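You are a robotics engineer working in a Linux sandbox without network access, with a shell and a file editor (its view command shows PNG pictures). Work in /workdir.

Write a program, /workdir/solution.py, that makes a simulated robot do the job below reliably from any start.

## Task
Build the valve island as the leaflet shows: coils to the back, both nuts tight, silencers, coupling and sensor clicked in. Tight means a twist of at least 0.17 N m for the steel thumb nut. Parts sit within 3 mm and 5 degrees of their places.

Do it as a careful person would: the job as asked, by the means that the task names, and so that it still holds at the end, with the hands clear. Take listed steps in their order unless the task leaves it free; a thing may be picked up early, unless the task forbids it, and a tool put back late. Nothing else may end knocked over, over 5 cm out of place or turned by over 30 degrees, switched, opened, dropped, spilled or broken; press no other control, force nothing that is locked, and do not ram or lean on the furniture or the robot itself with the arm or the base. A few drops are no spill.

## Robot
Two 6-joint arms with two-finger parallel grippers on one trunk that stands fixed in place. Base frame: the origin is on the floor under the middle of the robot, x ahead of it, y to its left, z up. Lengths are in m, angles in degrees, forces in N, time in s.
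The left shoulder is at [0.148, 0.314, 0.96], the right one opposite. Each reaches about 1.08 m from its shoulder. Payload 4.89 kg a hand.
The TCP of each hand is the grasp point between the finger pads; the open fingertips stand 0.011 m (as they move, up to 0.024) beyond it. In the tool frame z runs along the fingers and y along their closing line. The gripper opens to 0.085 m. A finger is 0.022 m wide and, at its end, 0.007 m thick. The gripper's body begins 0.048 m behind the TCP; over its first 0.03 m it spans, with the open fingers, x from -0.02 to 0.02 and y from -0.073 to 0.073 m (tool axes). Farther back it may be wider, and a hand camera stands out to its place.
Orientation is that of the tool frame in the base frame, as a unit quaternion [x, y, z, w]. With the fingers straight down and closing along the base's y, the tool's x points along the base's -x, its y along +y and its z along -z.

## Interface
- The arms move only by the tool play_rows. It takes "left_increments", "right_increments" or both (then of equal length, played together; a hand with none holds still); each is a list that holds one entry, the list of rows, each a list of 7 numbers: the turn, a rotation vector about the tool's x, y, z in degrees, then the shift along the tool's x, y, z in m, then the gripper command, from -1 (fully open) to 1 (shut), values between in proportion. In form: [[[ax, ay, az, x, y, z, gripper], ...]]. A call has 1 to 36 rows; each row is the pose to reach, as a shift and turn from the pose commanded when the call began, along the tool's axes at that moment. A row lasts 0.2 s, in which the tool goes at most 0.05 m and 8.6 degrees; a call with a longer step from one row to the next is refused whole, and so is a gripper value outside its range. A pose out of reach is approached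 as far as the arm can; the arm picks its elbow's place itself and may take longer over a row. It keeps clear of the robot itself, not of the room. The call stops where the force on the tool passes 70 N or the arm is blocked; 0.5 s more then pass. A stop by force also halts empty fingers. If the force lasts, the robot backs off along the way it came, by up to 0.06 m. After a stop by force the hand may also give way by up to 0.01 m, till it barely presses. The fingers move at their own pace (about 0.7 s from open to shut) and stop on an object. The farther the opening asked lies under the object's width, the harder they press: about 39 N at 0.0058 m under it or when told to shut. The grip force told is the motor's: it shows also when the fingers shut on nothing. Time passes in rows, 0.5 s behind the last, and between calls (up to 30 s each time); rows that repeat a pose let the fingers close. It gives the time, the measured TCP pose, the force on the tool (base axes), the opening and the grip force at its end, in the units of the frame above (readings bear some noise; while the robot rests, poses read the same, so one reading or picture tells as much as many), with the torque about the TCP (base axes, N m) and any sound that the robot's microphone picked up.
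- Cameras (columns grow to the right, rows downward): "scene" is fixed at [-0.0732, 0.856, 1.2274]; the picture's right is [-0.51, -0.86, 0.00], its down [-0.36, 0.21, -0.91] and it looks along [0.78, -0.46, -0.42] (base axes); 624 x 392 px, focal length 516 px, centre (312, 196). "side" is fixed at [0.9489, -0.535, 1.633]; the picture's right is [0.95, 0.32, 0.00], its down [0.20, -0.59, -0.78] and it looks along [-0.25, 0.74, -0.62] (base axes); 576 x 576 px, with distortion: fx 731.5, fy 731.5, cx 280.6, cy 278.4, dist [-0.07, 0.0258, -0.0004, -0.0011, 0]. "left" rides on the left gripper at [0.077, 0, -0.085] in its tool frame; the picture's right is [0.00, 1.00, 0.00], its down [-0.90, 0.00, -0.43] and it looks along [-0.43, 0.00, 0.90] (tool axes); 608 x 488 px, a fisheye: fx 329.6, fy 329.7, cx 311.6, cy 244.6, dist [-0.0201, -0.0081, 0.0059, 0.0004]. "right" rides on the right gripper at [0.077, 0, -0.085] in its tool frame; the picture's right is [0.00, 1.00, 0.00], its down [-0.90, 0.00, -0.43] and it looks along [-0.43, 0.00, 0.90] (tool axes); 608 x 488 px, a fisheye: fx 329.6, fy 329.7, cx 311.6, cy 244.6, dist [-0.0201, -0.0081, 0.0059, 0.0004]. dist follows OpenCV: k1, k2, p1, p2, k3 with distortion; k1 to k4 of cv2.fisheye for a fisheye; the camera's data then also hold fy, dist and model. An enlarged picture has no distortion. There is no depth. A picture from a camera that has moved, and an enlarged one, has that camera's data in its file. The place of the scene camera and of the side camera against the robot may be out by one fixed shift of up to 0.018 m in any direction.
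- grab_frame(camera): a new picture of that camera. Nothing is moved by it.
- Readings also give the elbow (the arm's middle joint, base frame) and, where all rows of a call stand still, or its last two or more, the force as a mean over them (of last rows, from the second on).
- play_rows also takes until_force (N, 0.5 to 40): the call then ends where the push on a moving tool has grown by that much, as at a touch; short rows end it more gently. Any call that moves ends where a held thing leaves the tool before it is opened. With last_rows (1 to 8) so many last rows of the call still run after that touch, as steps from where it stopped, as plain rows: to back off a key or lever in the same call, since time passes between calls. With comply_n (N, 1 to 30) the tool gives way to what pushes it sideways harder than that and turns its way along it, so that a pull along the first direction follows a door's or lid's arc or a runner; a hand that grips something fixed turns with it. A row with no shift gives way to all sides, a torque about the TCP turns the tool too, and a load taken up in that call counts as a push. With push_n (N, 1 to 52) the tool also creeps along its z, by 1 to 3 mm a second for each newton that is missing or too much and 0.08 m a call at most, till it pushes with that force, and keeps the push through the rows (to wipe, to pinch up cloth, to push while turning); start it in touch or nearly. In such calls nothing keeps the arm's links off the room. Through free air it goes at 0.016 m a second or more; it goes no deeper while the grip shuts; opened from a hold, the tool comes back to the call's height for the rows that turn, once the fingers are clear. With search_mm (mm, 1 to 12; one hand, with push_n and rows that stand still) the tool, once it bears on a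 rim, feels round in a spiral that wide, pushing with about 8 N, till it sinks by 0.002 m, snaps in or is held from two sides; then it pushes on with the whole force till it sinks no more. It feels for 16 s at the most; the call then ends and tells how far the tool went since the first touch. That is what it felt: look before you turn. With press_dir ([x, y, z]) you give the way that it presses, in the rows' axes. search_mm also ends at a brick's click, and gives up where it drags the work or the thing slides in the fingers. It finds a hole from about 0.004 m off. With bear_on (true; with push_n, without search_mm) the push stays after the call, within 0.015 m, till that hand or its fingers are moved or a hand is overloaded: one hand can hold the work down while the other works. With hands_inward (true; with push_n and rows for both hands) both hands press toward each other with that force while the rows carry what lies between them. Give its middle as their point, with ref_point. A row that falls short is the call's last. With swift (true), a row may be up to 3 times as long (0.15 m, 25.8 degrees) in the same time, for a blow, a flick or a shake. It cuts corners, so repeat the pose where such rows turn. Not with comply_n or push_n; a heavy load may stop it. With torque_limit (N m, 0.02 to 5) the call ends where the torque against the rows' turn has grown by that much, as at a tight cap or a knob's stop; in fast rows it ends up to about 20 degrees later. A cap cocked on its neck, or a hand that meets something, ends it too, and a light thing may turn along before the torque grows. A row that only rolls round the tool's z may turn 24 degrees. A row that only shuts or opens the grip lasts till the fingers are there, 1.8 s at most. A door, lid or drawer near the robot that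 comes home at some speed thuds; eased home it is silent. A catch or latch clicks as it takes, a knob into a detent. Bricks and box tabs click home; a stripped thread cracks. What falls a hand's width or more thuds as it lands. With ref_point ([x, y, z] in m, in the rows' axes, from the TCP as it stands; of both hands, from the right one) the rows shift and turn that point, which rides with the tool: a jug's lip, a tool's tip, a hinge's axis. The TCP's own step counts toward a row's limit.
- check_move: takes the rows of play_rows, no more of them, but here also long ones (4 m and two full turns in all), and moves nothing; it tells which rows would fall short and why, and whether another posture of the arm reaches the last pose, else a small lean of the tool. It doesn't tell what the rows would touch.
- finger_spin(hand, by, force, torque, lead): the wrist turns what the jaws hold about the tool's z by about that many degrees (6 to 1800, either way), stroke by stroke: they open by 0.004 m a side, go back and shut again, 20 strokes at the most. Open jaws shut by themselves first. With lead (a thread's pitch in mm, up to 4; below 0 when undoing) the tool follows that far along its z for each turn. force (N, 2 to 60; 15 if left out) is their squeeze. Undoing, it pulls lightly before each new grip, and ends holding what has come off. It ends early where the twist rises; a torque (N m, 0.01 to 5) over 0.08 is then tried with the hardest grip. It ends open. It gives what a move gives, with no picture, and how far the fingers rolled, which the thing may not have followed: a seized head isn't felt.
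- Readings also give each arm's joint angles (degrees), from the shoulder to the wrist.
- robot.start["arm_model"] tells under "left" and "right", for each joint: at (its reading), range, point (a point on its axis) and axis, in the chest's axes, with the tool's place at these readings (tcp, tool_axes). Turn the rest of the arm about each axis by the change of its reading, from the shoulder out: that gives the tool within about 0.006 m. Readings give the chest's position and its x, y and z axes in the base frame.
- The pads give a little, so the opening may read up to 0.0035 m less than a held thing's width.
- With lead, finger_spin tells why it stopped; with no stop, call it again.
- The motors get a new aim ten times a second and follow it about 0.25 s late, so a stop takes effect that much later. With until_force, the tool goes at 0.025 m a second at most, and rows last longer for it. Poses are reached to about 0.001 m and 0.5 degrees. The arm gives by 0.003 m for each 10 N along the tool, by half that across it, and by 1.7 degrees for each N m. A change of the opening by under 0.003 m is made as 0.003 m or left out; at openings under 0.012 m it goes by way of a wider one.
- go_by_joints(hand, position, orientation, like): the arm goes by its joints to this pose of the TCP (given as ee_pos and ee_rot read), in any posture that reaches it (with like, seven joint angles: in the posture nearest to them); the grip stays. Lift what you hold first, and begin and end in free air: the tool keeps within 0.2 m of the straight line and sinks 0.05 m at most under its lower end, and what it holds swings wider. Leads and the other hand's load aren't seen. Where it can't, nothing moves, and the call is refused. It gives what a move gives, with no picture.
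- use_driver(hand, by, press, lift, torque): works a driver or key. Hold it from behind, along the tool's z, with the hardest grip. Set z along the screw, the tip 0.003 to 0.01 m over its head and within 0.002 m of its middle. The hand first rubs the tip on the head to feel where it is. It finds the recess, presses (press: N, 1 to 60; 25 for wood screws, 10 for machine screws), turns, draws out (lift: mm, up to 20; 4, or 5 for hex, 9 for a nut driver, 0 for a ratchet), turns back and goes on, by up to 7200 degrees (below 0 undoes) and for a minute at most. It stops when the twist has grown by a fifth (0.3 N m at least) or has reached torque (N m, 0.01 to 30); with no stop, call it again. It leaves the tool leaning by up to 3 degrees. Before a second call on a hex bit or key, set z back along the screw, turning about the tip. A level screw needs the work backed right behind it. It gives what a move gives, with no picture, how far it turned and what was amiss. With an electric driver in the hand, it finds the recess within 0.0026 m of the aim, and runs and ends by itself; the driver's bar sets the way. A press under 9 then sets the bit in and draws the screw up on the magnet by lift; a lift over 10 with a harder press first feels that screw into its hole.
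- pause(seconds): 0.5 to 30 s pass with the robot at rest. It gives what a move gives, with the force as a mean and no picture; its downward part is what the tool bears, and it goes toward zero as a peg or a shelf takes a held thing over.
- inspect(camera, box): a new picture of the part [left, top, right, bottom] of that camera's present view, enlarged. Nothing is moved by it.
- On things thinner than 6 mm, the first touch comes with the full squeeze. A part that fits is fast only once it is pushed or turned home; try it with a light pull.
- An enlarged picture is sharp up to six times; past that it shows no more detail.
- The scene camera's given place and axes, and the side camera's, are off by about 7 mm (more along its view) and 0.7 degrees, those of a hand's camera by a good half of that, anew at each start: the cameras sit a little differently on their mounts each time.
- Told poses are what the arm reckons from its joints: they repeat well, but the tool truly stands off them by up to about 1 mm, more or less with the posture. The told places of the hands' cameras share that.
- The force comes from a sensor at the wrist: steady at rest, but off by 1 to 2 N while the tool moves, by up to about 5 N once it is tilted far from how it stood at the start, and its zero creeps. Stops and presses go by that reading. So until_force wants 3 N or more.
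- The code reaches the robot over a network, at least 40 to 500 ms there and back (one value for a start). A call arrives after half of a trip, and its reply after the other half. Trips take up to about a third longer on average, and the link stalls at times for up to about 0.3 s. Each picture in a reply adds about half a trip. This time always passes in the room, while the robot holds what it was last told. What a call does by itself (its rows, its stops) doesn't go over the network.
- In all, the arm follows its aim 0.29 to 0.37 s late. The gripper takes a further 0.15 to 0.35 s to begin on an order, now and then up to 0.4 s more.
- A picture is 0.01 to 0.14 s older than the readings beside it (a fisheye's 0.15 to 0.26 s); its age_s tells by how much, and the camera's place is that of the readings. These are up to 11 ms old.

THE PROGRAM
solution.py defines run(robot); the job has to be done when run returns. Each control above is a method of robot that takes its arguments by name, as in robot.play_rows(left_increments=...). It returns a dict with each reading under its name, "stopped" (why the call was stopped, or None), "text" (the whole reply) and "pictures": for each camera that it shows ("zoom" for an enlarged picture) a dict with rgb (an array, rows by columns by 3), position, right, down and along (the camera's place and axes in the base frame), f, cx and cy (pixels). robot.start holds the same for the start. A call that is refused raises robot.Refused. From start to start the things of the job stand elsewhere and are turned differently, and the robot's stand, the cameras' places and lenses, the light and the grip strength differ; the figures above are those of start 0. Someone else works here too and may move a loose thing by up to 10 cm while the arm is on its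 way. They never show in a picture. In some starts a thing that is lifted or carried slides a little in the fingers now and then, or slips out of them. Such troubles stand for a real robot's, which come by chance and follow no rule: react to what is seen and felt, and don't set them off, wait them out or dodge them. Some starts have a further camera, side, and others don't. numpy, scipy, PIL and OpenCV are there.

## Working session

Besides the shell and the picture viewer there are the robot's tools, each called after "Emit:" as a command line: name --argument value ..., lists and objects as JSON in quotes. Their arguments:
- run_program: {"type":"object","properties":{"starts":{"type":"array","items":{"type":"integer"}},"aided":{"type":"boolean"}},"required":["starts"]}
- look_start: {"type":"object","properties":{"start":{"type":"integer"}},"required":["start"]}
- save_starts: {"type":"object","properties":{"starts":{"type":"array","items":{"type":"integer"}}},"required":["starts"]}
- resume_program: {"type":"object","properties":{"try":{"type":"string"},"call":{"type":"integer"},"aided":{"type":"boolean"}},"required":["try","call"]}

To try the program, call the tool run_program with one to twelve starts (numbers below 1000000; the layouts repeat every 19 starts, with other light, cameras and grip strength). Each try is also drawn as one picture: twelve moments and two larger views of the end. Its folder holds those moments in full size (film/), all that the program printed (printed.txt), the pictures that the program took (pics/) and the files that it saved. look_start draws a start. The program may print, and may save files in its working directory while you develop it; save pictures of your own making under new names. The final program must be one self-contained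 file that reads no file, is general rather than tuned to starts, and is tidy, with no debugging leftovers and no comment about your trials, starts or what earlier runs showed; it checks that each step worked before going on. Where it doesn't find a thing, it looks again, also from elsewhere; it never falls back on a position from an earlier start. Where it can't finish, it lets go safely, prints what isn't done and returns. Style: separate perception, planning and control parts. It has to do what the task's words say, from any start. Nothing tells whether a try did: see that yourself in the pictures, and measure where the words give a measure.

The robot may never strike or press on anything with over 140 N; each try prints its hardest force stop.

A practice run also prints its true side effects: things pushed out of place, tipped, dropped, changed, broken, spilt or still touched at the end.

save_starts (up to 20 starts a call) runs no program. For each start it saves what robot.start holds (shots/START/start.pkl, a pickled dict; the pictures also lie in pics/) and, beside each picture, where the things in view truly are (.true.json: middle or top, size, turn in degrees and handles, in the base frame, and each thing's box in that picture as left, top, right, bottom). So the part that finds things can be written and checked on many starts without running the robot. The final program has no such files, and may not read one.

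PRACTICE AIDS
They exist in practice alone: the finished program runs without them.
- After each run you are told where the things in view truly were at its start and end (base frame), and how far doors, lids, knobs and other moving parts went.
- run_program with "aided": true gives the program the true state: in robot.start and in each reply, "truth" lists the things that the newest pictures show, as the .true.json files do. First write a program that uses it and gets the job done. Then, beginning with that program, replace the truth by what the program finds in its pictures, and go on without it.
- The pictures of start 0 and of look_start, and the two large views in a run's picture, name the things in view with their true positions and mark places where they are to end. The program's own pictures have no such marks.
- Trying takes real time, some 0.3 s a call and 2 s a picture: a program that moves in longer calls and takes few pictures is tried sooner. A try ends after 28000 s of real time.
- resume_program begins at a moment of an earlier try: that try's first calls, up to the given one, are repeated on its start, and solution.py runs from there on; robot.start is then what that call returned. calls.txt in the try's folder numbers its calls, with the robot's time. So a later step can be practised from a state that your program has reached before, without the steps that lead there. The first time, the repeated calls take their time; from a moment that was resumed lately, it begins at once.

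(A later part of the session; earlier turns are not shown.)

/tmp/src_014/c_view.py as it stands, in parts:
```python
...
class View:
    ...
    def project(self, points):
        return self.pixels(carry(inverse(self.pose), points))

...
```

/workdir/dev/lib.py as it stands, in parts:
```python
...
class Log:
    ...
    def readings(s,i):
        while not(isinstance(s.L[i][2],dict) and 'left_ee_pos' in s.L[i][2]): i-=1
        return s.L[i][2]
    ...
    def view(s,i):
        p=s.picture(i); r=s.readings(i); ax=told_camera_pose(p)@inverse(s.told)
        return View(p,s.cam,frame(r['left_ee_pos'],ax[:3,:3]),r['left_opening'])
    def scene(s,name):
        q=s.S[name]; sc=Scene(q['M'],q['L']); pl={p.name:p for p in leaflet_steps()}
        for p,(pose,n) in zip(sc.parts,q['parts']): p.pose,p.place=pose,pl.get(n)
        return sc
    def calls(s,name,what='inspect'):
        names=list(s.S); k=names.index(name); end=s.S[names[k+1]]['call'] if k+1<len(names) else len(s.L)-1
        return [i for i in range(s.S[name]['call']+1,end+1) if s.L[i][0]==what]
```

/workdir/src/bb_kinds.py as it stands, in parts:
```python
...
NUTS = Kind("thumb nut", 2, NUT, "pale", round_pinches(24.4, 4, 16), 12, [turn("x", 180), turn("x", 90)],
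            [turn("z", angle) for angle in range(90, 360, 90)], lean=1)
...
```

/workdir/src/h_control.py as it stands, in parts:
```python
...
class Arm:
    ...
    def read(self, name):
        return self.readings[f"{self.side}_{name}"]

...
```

View /tmp/m.png

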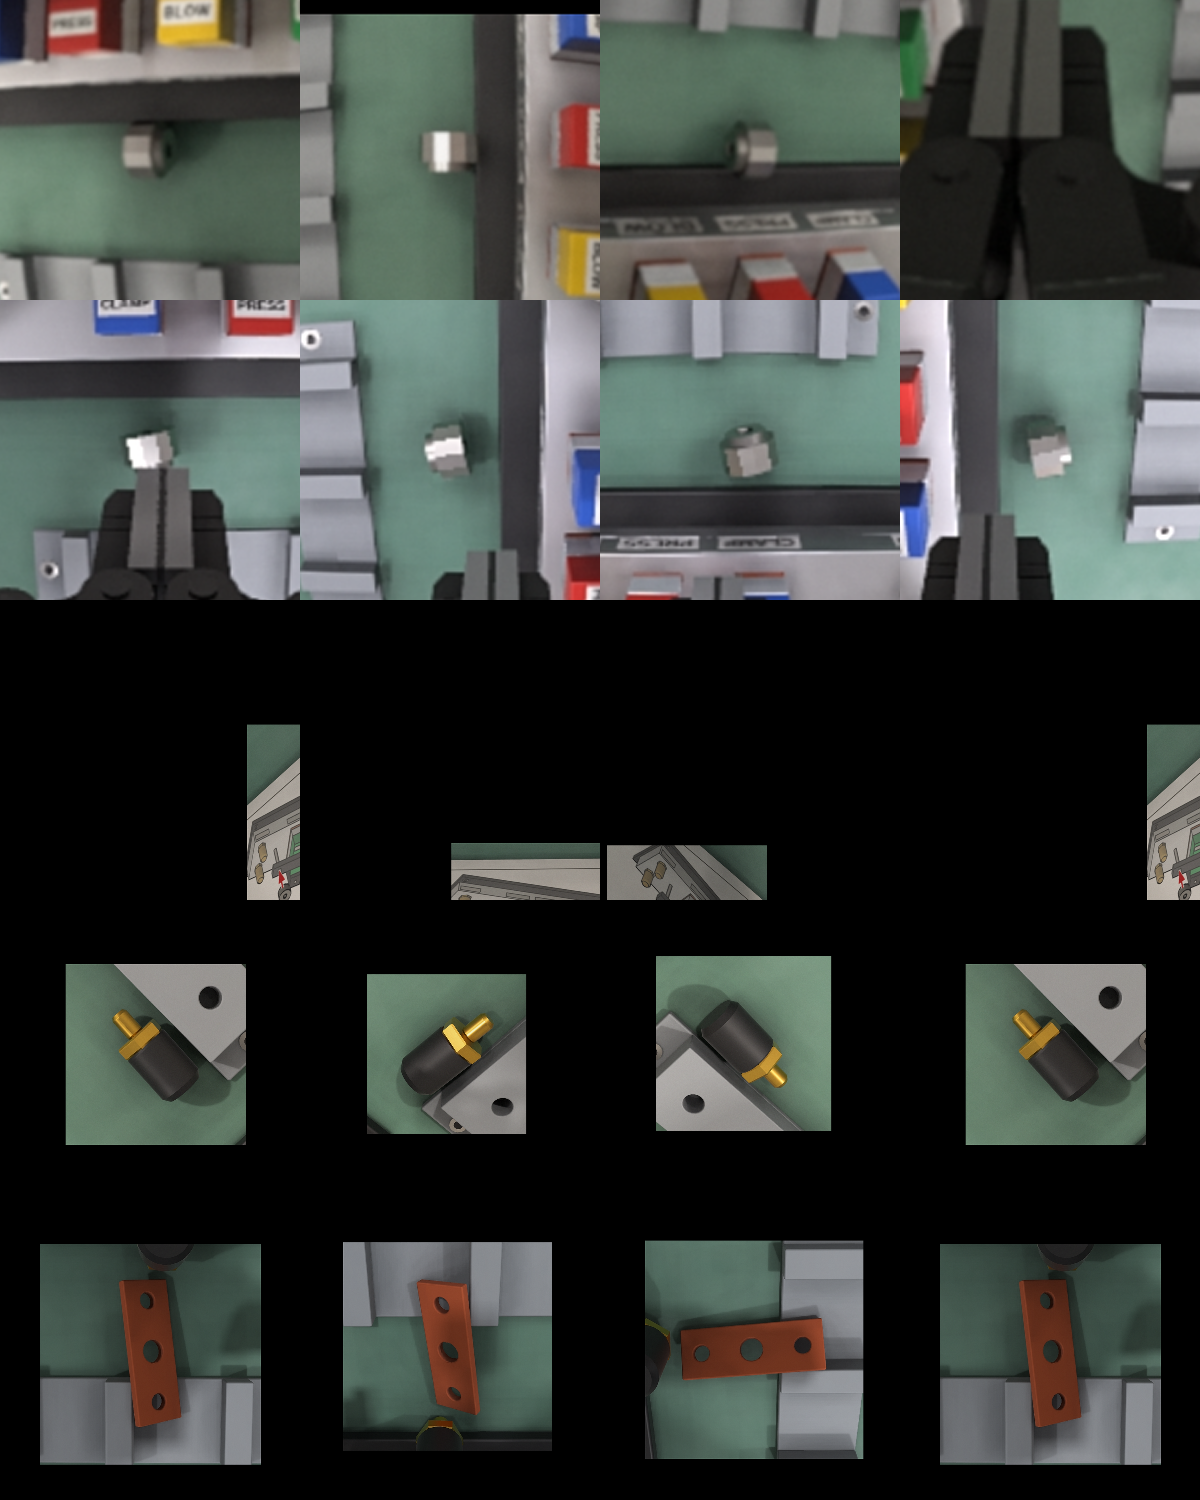

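```bash
cd /workdir && cat > dev/t23.py <<'E'
exec(open('/workdir/dev/lib.py').read())
def dbg(*a): pass
import re
# all close looks at nuts: consecutive left zooms followed by a measurement; truth from the replies
def nut_cases(d):
    L=Log(d); out=[]; group=[]
    for name in ('left nut','right nut'):
        if name not in L.S: continue
        sc=L.scene(name)
        for i in L.calls(name):
            if L.L[i][1]['camera']!='left' or L.readings(i)['left_grip_force']>10 and L.readings(i)['left_opening']>0.01: continue
            v=L.view(i); ts=[t for t in L.L[i][2].get('truth',[]) if 'nut' in t['name'] and t['centre'][2]<0.76]
            ts=[t for t in ts if np.linalg.norm(v.project(np.array([t['centre']]))[0]-np.array(v.rgb.shape[1::-1])/2)<150]
            if ts and v.f>700:
                t=ts[0]
                if out and np.allclose(out[-1][0]['centre'],t['centre'],atol=1e-3) and i-out[-1][3]<4 and len(out[-1][1])<3: out[-1][1].append(v); out[-1][3]=i
                else: out.append([t,[v],sc,i])
    return [c for c in out if len(c[1])>1]
if __name__=='__main__':
    C=[]
    for d in sys.argv[1:]:
        for t,V,sc,i in nut_cases(d):
            print(d,i,len(V),t['centre'],t['tilt'],t['yaw']); C.append((d,t,[(v.picture,v.camera.mount,v.camera.gains,v.carrier,v.opening) for v in V],sc.manifold,sc.leaflet,[(p.kind.name,p.pose) for p in sc.parts if p.kind is not NUTS and p.pose is not None]))
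    pickle.dump(C,open('/tmp/nuts.pkl','wb'))
E
python3 dev/t23.py runs/016_start10{13,17,18,19,21} runs/014_start10{08,11,22,23} runs/012_start1024
```

```text
runs/016_start1013 345 2 [0.791, 0.196, 0.728] 0 -179.0
runs/016_start1013 365 2 [0.703, 0.382, 0.728] 0 24.0
runs/016_start1013 431 2 [0.623, 0.471, 0.732] 90 -136.0
runs/016_start1017 363 2 [0.82, 0.323, 0.728] 0 52.0
runs/016_start1017 381 2 [0.974, 0.324, 0.728] 0 22.0
runs/016_start1017 398 2 [0.896, 0.296, 0.728] 0 -30.0
runs/016_start1017 452 3 [0.867, 0.199, 0.728] 180 39.0
runs/016_start1017 456 2 [0.867, 0.199, 0.728] 180 39.0
runs/016_start1018 429 2 [0.905, 0.316, 0.728] 0 117.0
runs/016_start1018 449 2 [0.832, 0.382, 0.728] 0 141.0
runs/016_start1018 469 2 [0.836, 0.235, 0.728] 180 167.0
runs/016_start1019 431 2 [0.829, 0.239, 0.728] 0 82.0
runs/016_start1019 451 2 [0.867, 0.384, 0.728] 0 117.0
runs/016_start1019 468 2 [0.787, 0.334, 0.728] 0 126.0
runs/016_start1019 488 3 [0.861, 0.348, 0.728] 180 74.0
runs/016_start1019 510 3 [0.628, 0.289, 0.728] 180 140.0
runs/016_start1021 500 2 [0.585, 0.313, 0.728] 0 157.0
runs/016_start1021 520 2 [0.696, 0.371, 0.728] 0 -108.0
runs/014_start1008 340 2 [0.793, 0.244, 0.728] 0 -161.0
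runs/014_start1008 360 2 [0.812, 0.3, 0.728] 0 41.0
runs/014_start1011 358 2 [0.816, 0.221, 0.728] 0 123.0
runs/014_start1011 374 2 [0.816, 0.221, 0.728] 0 123.0
runs/014_start1011 394 2 [0.639, 0.519, 0.728] 0 88.0
runs/014_start1022 377 2 [0.801, 0.322, 0.728] 0 172.0
runs/014_start1022 397 2 [0.839, 0.243, 0.728] 0 97.0
runs/014_start1023 350 2 [0.85, 0.263, 0.728] 0 -180.0
runs/014_start1023 370 2 [0.71, 0.362, 0.728] 0 -51.0
runs/012_start1024 324 2 [0.888, 0.294, 0.728] 0 22.0
```

```bash
cd /workdir && wc -l src/*.py && cat build.py && cat src/a_common.py src/b_shapes.py src/bb_kinds.py
```

```text
    89 src/a_common.py
   253 src/b_shapes.py
    97 src/bb_kinds.py
   289 src/c_view.py
   275 src/d_find.py
   110 src/e_scene.py
    82 src/f_reach.py
   386 src/g_plan.py
   143 src/h_control.py
   506 src/i_job.py
  2230 total
import glob,sys
s='\n\n'.join(open(f).read() for f in sorted(glob.glob('/workdir/src/*.py')))
for f in sys.argv[1:]: s+='\n\n'+open(f).read()
open('/workdir/solution.py','w').write(s); compile(s,'solution.py','exec'); print(len(s.splitlines()),'lines')
"""Builds the valve island of the leaflet with the left arm.

The file has five parts: shapes (what the kit and the hand look like), perception (fits the shapes
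to pictures), planning (reach, clearance, grasps), control (moves the arm) and the job itself.
Poses are 4 x 4 matrices in the base frame; lengths are in metres unless marked as MM.
"""
from copy import copy
from dataclasses import dataclass, replace
from functools import cached_property, lru_cache

import cv2
import numpy as np
from scipy import ndimage
from scipy.optimize import least_squares
from scipy.spatial.transform import Rotation

MM = 0.001
DEG = np.pi / 180
UP = np.array([0.0, 0.0, 1.0])


class Trouble(Exception):
    """A step did not work out."""


# What a step can end in: trouble on the bench, or pictures and readings that the sums can make nothing of.
FAILURES = (Trouble, ValueError, IndexError, cv2.error)


def unit(v):
    v = np.asarray(v, float)
    return v / np.maximum(np.linalg.norm(v, axis=-1, keepdims=True), 1e-12)


def frame(position=(0, 0, 0), rotation=None):
    pose = np.eye(4)
    pose[:3, 3] = position
    if rotation is not None:
        pose[:3, :3] = rotation
    return pose


def at_mm(x=0.0, y=0.0, z=0.0):
    return frame(np.array([x, y, z]) * MM)


def turn(axis, degrees):
    vector = np.eye(3)["xyz".index(axis)] * degrees * DEG
    return frame(rotation=cv2.Rodrigues(vector)[0])


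def twist(six):
    return frame(six[:3], cv2.Rodrigues(np.asarray(six[3:6], float))[0])


def inverse(pose):
    return frame(-pose[:3, :3].T @ pose[:3, 3], pose[:3, :3].T)


def carry(pose, points):
    return np.asarray(points, float) @ pose[:3, :3].T + pose[:3, 3]


def shifted(pose, by):
    return frame(by) @ pose


def rotvec(pose):
    return Rotation.from_matrix(pose[:3, :3]).as_rotvec()


def gap(a, b):
    """Distance and angle (degrees) between two poses."""
    step = inverse(a) @ b
    return np.linalg.norm(step[:3, 3]), np.linalg.norm(rotvec(step)) / DEG


def blend(a, b, share):
    step = inverse(a) @ b
    return a @ twist(np.r_[step[:3, 3], rotvec(step)] * share)


def angle_between(a, b):
    return np.arccos(np.clip(unit(a) @ unit(b), -1, 1)) / DEG


def heading(pose, axis=0):
    """The compass direction (degrees) of one of the pose's axes."""
    return np.arctan2(pose[1, axis], pose[0, axis]) / DEG
# ======================================================================================
# Shapes
# ======================================================================================

class Solid:
    """A convex prism or cone along z, given in MM.

    top and side are names from COLOURS; drawn tells how plainly the edges below a coloured top show.
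    """

    def __init__(self, outline, z0, z1, top=None, side=None, taper=1.0, smooth=False, holes=(), drawn=1.0):
        outline = np.asarray(outline, float) * MM
        middle = outline.mean(0)
        self.low = np.c_[outline, np.full(len(outline), z0 * MM)]
        self.high = np.c_[middle + (outline - middle) * taper, np.full(len(outline), z1 * MM)]
        self.top, self.side, self.smooth, self.drawn = top, side, smooth, drawn
        self.holes = np.reshape(holes, (-1, 3)) * MM
        self.normals = unit(np.cross(np.roll(self.low, -1, 0) - self.low, self.high - self.low))
        self.planes = np.vstack([np.c_[self.normals, -np.sum(self.normals * self.low, 1)],
                                 [0, 0, 1, -z1 * MM], [0, 0, -1, z0 * MM]])
        self.corners = np.vstack([self.low, self.high])
        self.centre = (self.corners.max(0) + self.corners.min(0)) / 2
        self.half = np.ptp(self.corners, axis=0) / 2

    @cached_property
    def wire(self):
        """Points along the edges, close enough to follow them through a fisheye."""
        ends = [(ring, np.roll(ring, 1, 0)) for ring in (self.low, self.high)] + [(self.low, self.high)]
        return np.vstack([np.linspace(a, b, 2 + int(np.abs(a - b).max() / 0.03)).reshape(-1, 3) for a, b in ends])

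    def distance(self, points):
        """Signed distance of the points from the solid's bounding box or cylinder."""
        d = np.abs(points - self.centre)
        if len(self.low) > 4:
            d = np.stack([np.hypot(d[..., 0], d[..., 1]) - self.half[:2].max(), d[..., 2] - self.half[2]], -1)
        else:
            d = d - self.half
        return np.linalg.norm(np.maximum(d, 0), axis=-1) + np.minimum(d.max(-1), 0)

    def edge_samples(self, step):
        """Rows of: point, tangent, the normals of both faces, whether the edge is sharp, weighted length."""
        rows = []

        def line(a, b, one, other, sharp):
            length, weight = np.linalg.norm(b - a), 1 if other is UP and self.top else self.drawn
            count = max(1, round(length / step))
            for share in (np.arange(count) + 0.5) / count:
                rows.append(np.r_[a + (b - a) * share, (b - a) / length, one, other, sharp, weight * length / count])

        for i, normal in enumerate(self.normals):
            line(self.low[i], self.high[i], normal, self.normals[i - 1], not self.smooth)
            for ring, face in ((self.low, -UP), (self.high, UP)):
                line(ring[i], ring[(i + 1) % len(ring)], normal, face, True)
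        for x, y, radius in self.holes:
            for ring, face in ((self.low, -UP), (self.high, UP)):
                rim = np.c_[circle(radius, 16) + [x, y], np.full(16, ring[0, 2])]
                for i in range(16):
                    rows.append(np.r_[rim[i], unit(rim[(i + 1) % 16] - rim[i - 1]), face, face, 1, step])
        return rows

    def face_samples(self, step):
        """Tuples of: point, normal, area, colour."""
        rows = []
        for i, normal in enumerate(self.normals):
            j = (i + 1) % len(self.low)
            width, height = np.linalg.norm(self.low[j] - self.low[i]), 2 * self.half[2]
            across, along = max(1, round(width / step)), max(1, round(height / step))
            for a in (np.arange(across) + 0.5) / across:
                foot, head = self.low[i] * (1 - a) + self.low[j] * a, self.high[i] * (1 - a) + self.high[j] * a
                for b in (np.arange(along) + 0.5) / along:
                    rows.append((foot * (1 - b) + head * b, normal, width * height / across / along, self.side))
        counts = np.maximum(2, np.round(2 * self.half[:2] / step)).astype(int)
        xs, ys = (c + h * ((2 * np.arange(n) + 1) / n - 1) for c, h, n in zip(self.centre, self.half, counts))
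        for ring, face in ((self.low, -UP), (self.high, UP)):
            for point in (np.array([x, y, ring[0, 2]]) for x in xs for y in ys):
                inside = (self.planes[:-2] @ np.r_[point, 1] < -0.5 * MM).all()
                if inside and all(np.hypot(*(point[:2] - hole[:2])) > hole[2] + MM for hole in self.holes):
                    rows.append((point, face, 4 * self.half[0] * self.half[1] / counts.prod(), self.top))
        return rows


def circle(radius, corners):
    angles = np.arange(corners) * 2 * np.pi / corners
    return radius * np.c_[np.cos(angles), np.sin(angles)]


def box(x0, x1, y0, y1, z0, z1, top=None, side=None, **more):
    return Solid([(x0, y0), (x1, y0), (x1, y1), (x0, y1)], z0, z1, top, side, **more)


def rod(radius, z0, z1, top=None, side=None, at=(0, 0), corners=24, **more):
    return Solid(circle(radius, corners) + at, z0, z1, top, side, smooth=corners > 12, **more)


class Shape:
    """A rigid thing made of solids."""

    def __init__(self, solids, step=2 * MM):
        self.solids, self.step = solids, step
        self.corners = np.vstack([s.corners for s in solids])
        self.centre = (self.corners.max(0) + self.corners.min(0)) / 2
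        self.radius = np.linalg.norm(self.corners - self.centre, axis=1).max()
        size = np.ptp(self.corners, axis=0)
        self.is_round = all(len(s.low) > 4 for s in solids)
        self.ends = self.centre + np.outer((-0.35, 0.35), size * (size == size.max()))

    @cached_property
    def _edges(self):
        return np.array([row for s in self.solids if s.drawn for row in s.edge_samples(self.step)])

    @cached_property
    def _faces(self):
        return [np.array(column) for column in zip(*(r for s in self.solids for r in s.face_samples(2 * self.step)))]

    @cached_property
    def skin(self):
        """Points all over the surface."""
        return np.vstack([self._faces[0], self.corners])

    @cached_property
    def swatches(self):
        """A sparse set of points, normals and colours from the coloured outer faces."""
        points, normals, areas, colours = self._faces
        shares = areas * colours.astype(bool) * (self.distance(points + normals * MM) > 0.5 * MM)
        chosen = np.random.default_rng(0).choice(len(points), 160, p=shares / shares.sum())
        return points[chosen], normals[chosen], colours[chosen]

    def distance(self, points):
        return np.min([s.distance(points) for s in self.solids], axis=0)

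    def hides(self, points, eye):
        """Which of the points the shape covers as seen from the eye (all in the shape's frame)."""
        hidden = np.zeros(len(points), bool)
        for solid in self.solids:
            outside = points @ solid.planes[:, :3].T + solid.planes[:, 3] + 0.1 * MM
            slope = (eye - points) @ solid.planes[:, :3].T
            crossing = -outside / np.where(np.abs(slope) < 1e-12, 1e-12, slope)
            enter = np.where(slope <= -1e-12, crossing, 0).max(1)
            leave = np.where(slope > -1e-12, crossing, 1).min(1)
            hidden |= np.maximum(enter, 0) < np.minimum(leave, 1)
        return hidden

    def edges(self, eye):
        """Points, tangents and lengths of the edge pieces that show from the eye."""
        e = self._edges
        one, other = (np.sum(e[:, k:k + 3] * (eye - e[:, :3]), 1) > 0 for k in (6, 9))
        e = e[(one != other) | (one & other & (e[:, 12] > 0))]
        e = e[~self.hides(e[:, :3], eye)]
        return e[:, :3], e[:, 3:6], e[:, 13]

    def faces(self, eye):
        """Points, seen areas and colours of the coloured face pieces that show from the eye."""
        points, normals, areas, colours = self._faces
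        facing = np.sum(normals * unit(eye - points), 1)
        keep = np.flatnonzero((facing > 0.15) & colours.astype(bool))
        keep = keep[~self.hides(points[keep], eye)]
        return points[keep], (areas * facing)[keep], colours[keep]


# The manifold's frame: the middle of its top face, x from the air inlet to the exhaust, y to the back.
STATIONS = (-67.5, -22.5, 22.5, 67.5)
STUDS = (-108, 108)
PORTS = {"sensor": (-142.5, 22, 4.3), "coupling": (-142.5, -22, 7.4),
         "back silencer": (142.5, 22, 5.4), "front silencer": (142.5, -22, 5.4)}
BENCH = -34
STEM = 13
SEAT_DEPTH = 11.8
STUD_TOP = 64
PIN_TOP = 14

MANIFOLD = Shape(
    [box(-161.6, 161.6, -40, 40, -0.01, 0, "pale", holes=[(x, 0, 4.2) for x in STATIONS] + list(PORTS.values())),
     box(-161.6, 161.6, -40, 40, -26, 0, drawn=0),
     box(-164, 164, -57.5, 57.5, BENCH, -26, "black", drawn=0)]
    + [rod(3, 0, STUD_TOP, at=(x, 0), corners=14, drawn=0) for x in STUDS]
    + [rod(3, 0, PIN_TOP, at=(x, y), corners=14, drawn=0) for x in STATIONS for y in (-22, 22)], step=5 * MM)

ISLAND = box(-162, 162, -40, 50, BENCH, STUD_TOP)
RACK = (-19.5, -140, BENCH + 14)

# The gasket rack and the two empty holders are screwed to the bench round the manifold.
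FIXTURES = Shape(
    [box(*plan, BENCH, BENCH + height, "pale") for *plan, height in (
        (-118, 79, -160, -120, 3), *((x - 6, x + 6, -160, -120, 14) for x in (-97.5, -45.5, 6.5, 58.5)),
        (-298, -203, 55, 93, 17), (-313, -188, 55, 93, 3), (200, 290, 74, 112, 17), (185, 305, 74, 112, 3))], step=4 * MM)

# The leaflet's frame lies in its leaning face, at the middle of the lower edge. It stands on a flat foot.
LEAFLET = Shape([box(-210, 210, 0, 0.01, 0, 305, None, "pale"), box(-210, 210, 0.5, 5, 0, 305, "pale", drawn=0),
                 box(-130, 130, 5, 110, 0, 305, drawn=0)], step=14 * MM)
LEAFLET_FOOT = Shape([box(-210, 210, 2, 145, -1, 2, "pale", drawn=0)], step=14 * MM)
LEAFLET_LEAN = 20.5

# The swing clamp kit at the left end of the bench belongs to another job.
OTHER_KIT = Shape(
    [box(*plan, BENCH, BENCH + height, colour) for *plan, height, colour in (
        (-432, -408, -163, -90, 14, "red"), (-580, -461, -81, -41, 3, "pale"), (-566, -476, -81, -41, 18, "pale"),
        (-580, -461, 9, 49, 3, "pale"), (-566, -476, 9, 49, 40, "pale"))]
    + [rod(radius, BENCH, BENCH + height, colour, at=(x, y)) for x, y, radius, height, colour in (
        (-420, -81, 16.5, 14, "red"), (-534, -143, 14, 25, "black"), (-496, -61, 10, 41, "yellow"),
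        (-545, -61, 10, 41, "blue"), (-496, 29, 9, 66, "orange"), (-545, 29, 11, 56, "pale"))], step=4 * MM)

# The other job's clamp and leaflet, and the wall behind the bench.
SURROUNDINGS = Shape([box(-900, -610, -120, 20, BENCH, BENCH + 130), box(-900, -478, 150, 350, BENCH, BENCH + 290),
                      box(-900, 700, 350, 400, BENCH, 900)], step=50 * MM)
WORKTOP = (-520, 372, -222, 310)

GASKET = Shape([box(-11, 11, -31, 31, 0, 4, "orange", "orange", holes=[(0, -22, 3.6), (0, 0, 5), (0, 22, 3.6)])])
BAR = Shape([box(-122, 122, -9, 9, 0, 10, "black", "black", holes=[(x, 0, 3.8) for x in STUDS])], step=3 * MM)
NUT = Shape([rod(12.5, 4, 16, "pale", corners=12, holes=[(0, 0, 3.6)], drawn=0.3), rod(10.75, 0, 4, "pale", drawn=0.3)], step=1.5 * MM)


def valve_shape(colour):
    return Shape([box(-10.9, 10.9, -30.9, 30.9, 0, 14, drawn=0.3), box(-10.6, 10.6, -30.6, 30.6, 14, 33.8, colour, colour),
                  box(-9.6, 9.6, -25.2, -17.2, 33.7, 34.05, "pale", drawn=0.1),
                  box(-9.7, 9.7, 31, 49.5, 5.3, 39.7, "black", "black", drawn=0.6),
                  rod(2.5, 39.7, 40.7, "pale", at=(0, 40.3), corners=14, drawn=0.1)])


def fitting_shape(stem, hexagon, head, with_hexagon):
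    """A push-in fitting. Without the hexagon's edges it looks the same however it is turned."""
    radius, top, colour = hexagon
    return Shape([rod(stem - 1, 0, 1.2, drawn=0), rod(stem, 1.2, STEM, None, colour, drawn=0.5),
                  rod(radius, STEM, top, None, colour, corners=6, drawn=float(with_hexagon)), *head], step=1.5 * MM)


SILENCER = (4.9, (9, 16.5, "brass"), [rod(8, 16.5, 39, None, "brass"), rod(8, 39, 42, "brass", "brass", taper=0.75)])
SENSOR = (3.9, (11, 17.5, "brass"), [rod(10.5, 17.5, 41, None, "black"), rod(10.5, 41, 44, "black", "black", taper=0.81)])
COUPLING = (6.9, (11.5, 19.3, None), [rod(9.5, 19.3, 38, "pale", "pale", holes=[(0, 0, 5.5)])])


FULL_OPENING = 0.085
HAND_CAMERA = box(37, 100, -15, 15, -128, -84)


def fingertip(opening):
    """How far the fingertips stand beyond the TCP: the fingers swing forward as they close."""
    return np.sqrt(0.05715 ** 2 - (opening / 2 - 0.0055) ** 2) - 0.0329


@lru_cache(maxsize=None)
def hand_shape(opening_mm, with_camera=True):
    """The gripper in the tool frame."""
    tip, w = fingertip(opening_mm * MM) / MM, opening_mm / 2
    solids = [box(-16, 16, -42, 42, -103, -49), rod(38, -160, -103), box(-56, -36, -15, 15, -123, -84)]
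    for s in (-1, 1):
        for half_width, y0, y1, z0, z1 in ((11, w, w + 7, tip - 38, tip), (7, w + 7, w + 13.5, tip - 42, tip - 6),
                                           (15, w + 1, w + 15, tip - 52, tip - 38),
                                           (14, w + 13, w + 32, tip - 60, tip - 43),
                                           (20, 6, w + 12, -84, tip - 52),
                                           (14, w + 20, max(w + 33, 45 + w / 2), tip - 75, tip - 58),
                                           (14, 30, 64 + w / 4, -96, tip - 75)):
            solids.append(box(-half_width, half_width, *sorted((s * y0, s * y1)), z0, z1))
    return Shape(solids + [HAND_CAMERA] * with_camera)
@dataclass(eq=False)
class Pinch:
    """A way to hold a part: the closing line, the width along it, and points midway between the faces held."""
    across: np.ndarray
    width: float
    face: np.ndarray
    cost: float = 0.0


def pinch(across, width, xs, ys, zs, cost=0.0):
    axes = [np.arange(low, high + 0.01, 1.0) for low, high in (xs, ys, zs)]
    return Pinch(unit(across), width * MM, np.stack(np.meshgrid(*axes), -1).reshape(-1, 3) * MM, cost)


def round_pinches(width, z0, z1, step=15):
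    return [pinch(turn("z", angle)[:3, 0], width, (0, 0), (0, 0), (z0, z1)) for angle in range(0, 180, step)]


@dataclass(eq=False)
class Kind:
    """What the parts of one kind share."""
    name: str
    count: int
    shape: Shape
    colour: str                 # the colour that it is spotted by
    pinches: list
    depth: float                # how far (MM) the fingers should reach over it
    falls: list                 # turns from upright to the other ways it can lie
    twins: list                 # turns about its middle that leave it the same
    lean: float = 32.0          # how far the hand may lean while it sets the part in
    offset: float = 0.0         # how far (MM) from its middle, towards the camera, it is best held
    detailed: Shape = None      # with the edges that tell how a round part is turned

    @cached_property
    def rests(self):
        """Poses in which it lies on the plane z = 0, upright first."""
        return [self.resting(tilt) for tilt in [np.eye(4), *self.falls]]

    def resting(self, tilt):
        pose = tilt @ frame(-self.shape.centre)
        return shifted(pose, -UP * carry(pose, self.shape.corners)[:, 2].min())

    @cached_property
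    def symmetries(self):
        return [frame(self.shape.centre) @ twin @ frame(-self.shape.centre) for twin in [np.eye(4), *self.twins]]

    def patch(self, rest):
        """The middle and the size of the patch of its colour that it shows from above."""
        corners = carry(rest, np.vstack([s.corners for s in self.shape.solids if self.colour in (s.top, s.side)]))
        low, high = corners.min(0), corners.max(0)
        return low + (high - low) * [0.5, 0.5, 0.8], (high - low)[:2]

    def doubts(self, rest):
        """Turns about the patch's middle that the patch alone leaves open."""
        size = self.patch(rest)[1]
        if self.shape is GASKET:
            return [np.eye(4), *(turn("y", a) for a in (-42, -22, 22, 42)), *(turn("x", a) for a in (-24, -12, 12, 24))]
        if self.shape is BAR or (self.shape.is_round and abs(rest[2, 2]) > 0.9):
            return [np.eye(4)]
        if size.max() > 1.7 * size.min():
            return [turn("z", half + yaw) for half in (0, 180) for yaw in (-26, -13, 0, 13, 26)]
        return [turn("z", yaw) for yaw in range(0, 360, 20)]

    def righted(self, pose):
        """Of the poses that look the same, the most upright."""
        return max((pose @ symmetry for symmetry in self.symmetries), key=lambda twin: round(twin[2, 2], 3))


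def valve(colour):
    pinches = [pinch((1, 0, 0), 21.4, (0, 0), (-30, 30), (1, 33)), pinch((0, 1, 0), 80.4, (-9, 9), (9.3, 9.3), (6, 33), 6),
               pinch((0, 0, 1), 33.8, (-10, 10), (-30, 18), (16.9, 16.9), 2)]
    falls = [turn("y", 90), turn("y", -90), turn("x", 90), turn("x", -90), turn("x", 185)]
    return Kind(f"{colour} valve", 1, valve_shape(colour), colour, pinches, 18, falls, [])


def fitting(name, count, spec, colour, width, head):
    twins = [turn("z", angle) for angle in range(60, 360, 60)]
    return Kind(name, count, fitting_shape(*spec, False), colour, round_pinches(width, *head), 17,
                [turn("x", 90), turn("x", 180)], twins, lean=50, detailed=fitting_shape(*spec, True))


FLAT_TWINS = [turn("z", 180), turn("x", 180), turn("y", 180)]
VALVES = [valve(colour) for colour in ("blue", "red", "yellow", "green")]
GASKETS = Kind("gasket", 4, GASKET, "orange",
               [pinch((1, 0, 0), 22, (0, 0), (-30, 30), (0, 4)), pinch((0, 1, 0), 62, (-10, 10), (0, 0), (0, 4), 1)],
               4, [], FLAT_TWINS)
BARS = Kind("hold-down bar", 1, BAR, "black",
            [pinch((0, 1, 0), 18, (-60, 60), (0, 0), (0, 10))],
            10, [turn("x", 90)], FLAT_TWINS, lean=25, offset=18)
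NUTS = Kind("thumb nut", 2, NUT, "pale", round_pinches(24.4, 4, 16), 12, [turn("x", 180), turn("x", 90)],
            [turn("z", angle) for angle in range(90, 360, 90)], lean=1)
SILENCERS = fitting("silencer", 2, SILENCER, "brass", 16, (17, 39))
SENSORS = fitting("sensor", 1, SENSOR, "black", 21, (18, 41))
COUPLINGS = fitting("coupling", 1, COUPLING, "pale", 19, (20, 38))

# The order in which they are looked for: the plain ones come last, when much of the picture is accounted for.
KINDS = [*VALVES, GASKETS, BARS, SILENCERS, SENSORS, COUPLINGS, NUTS]
```

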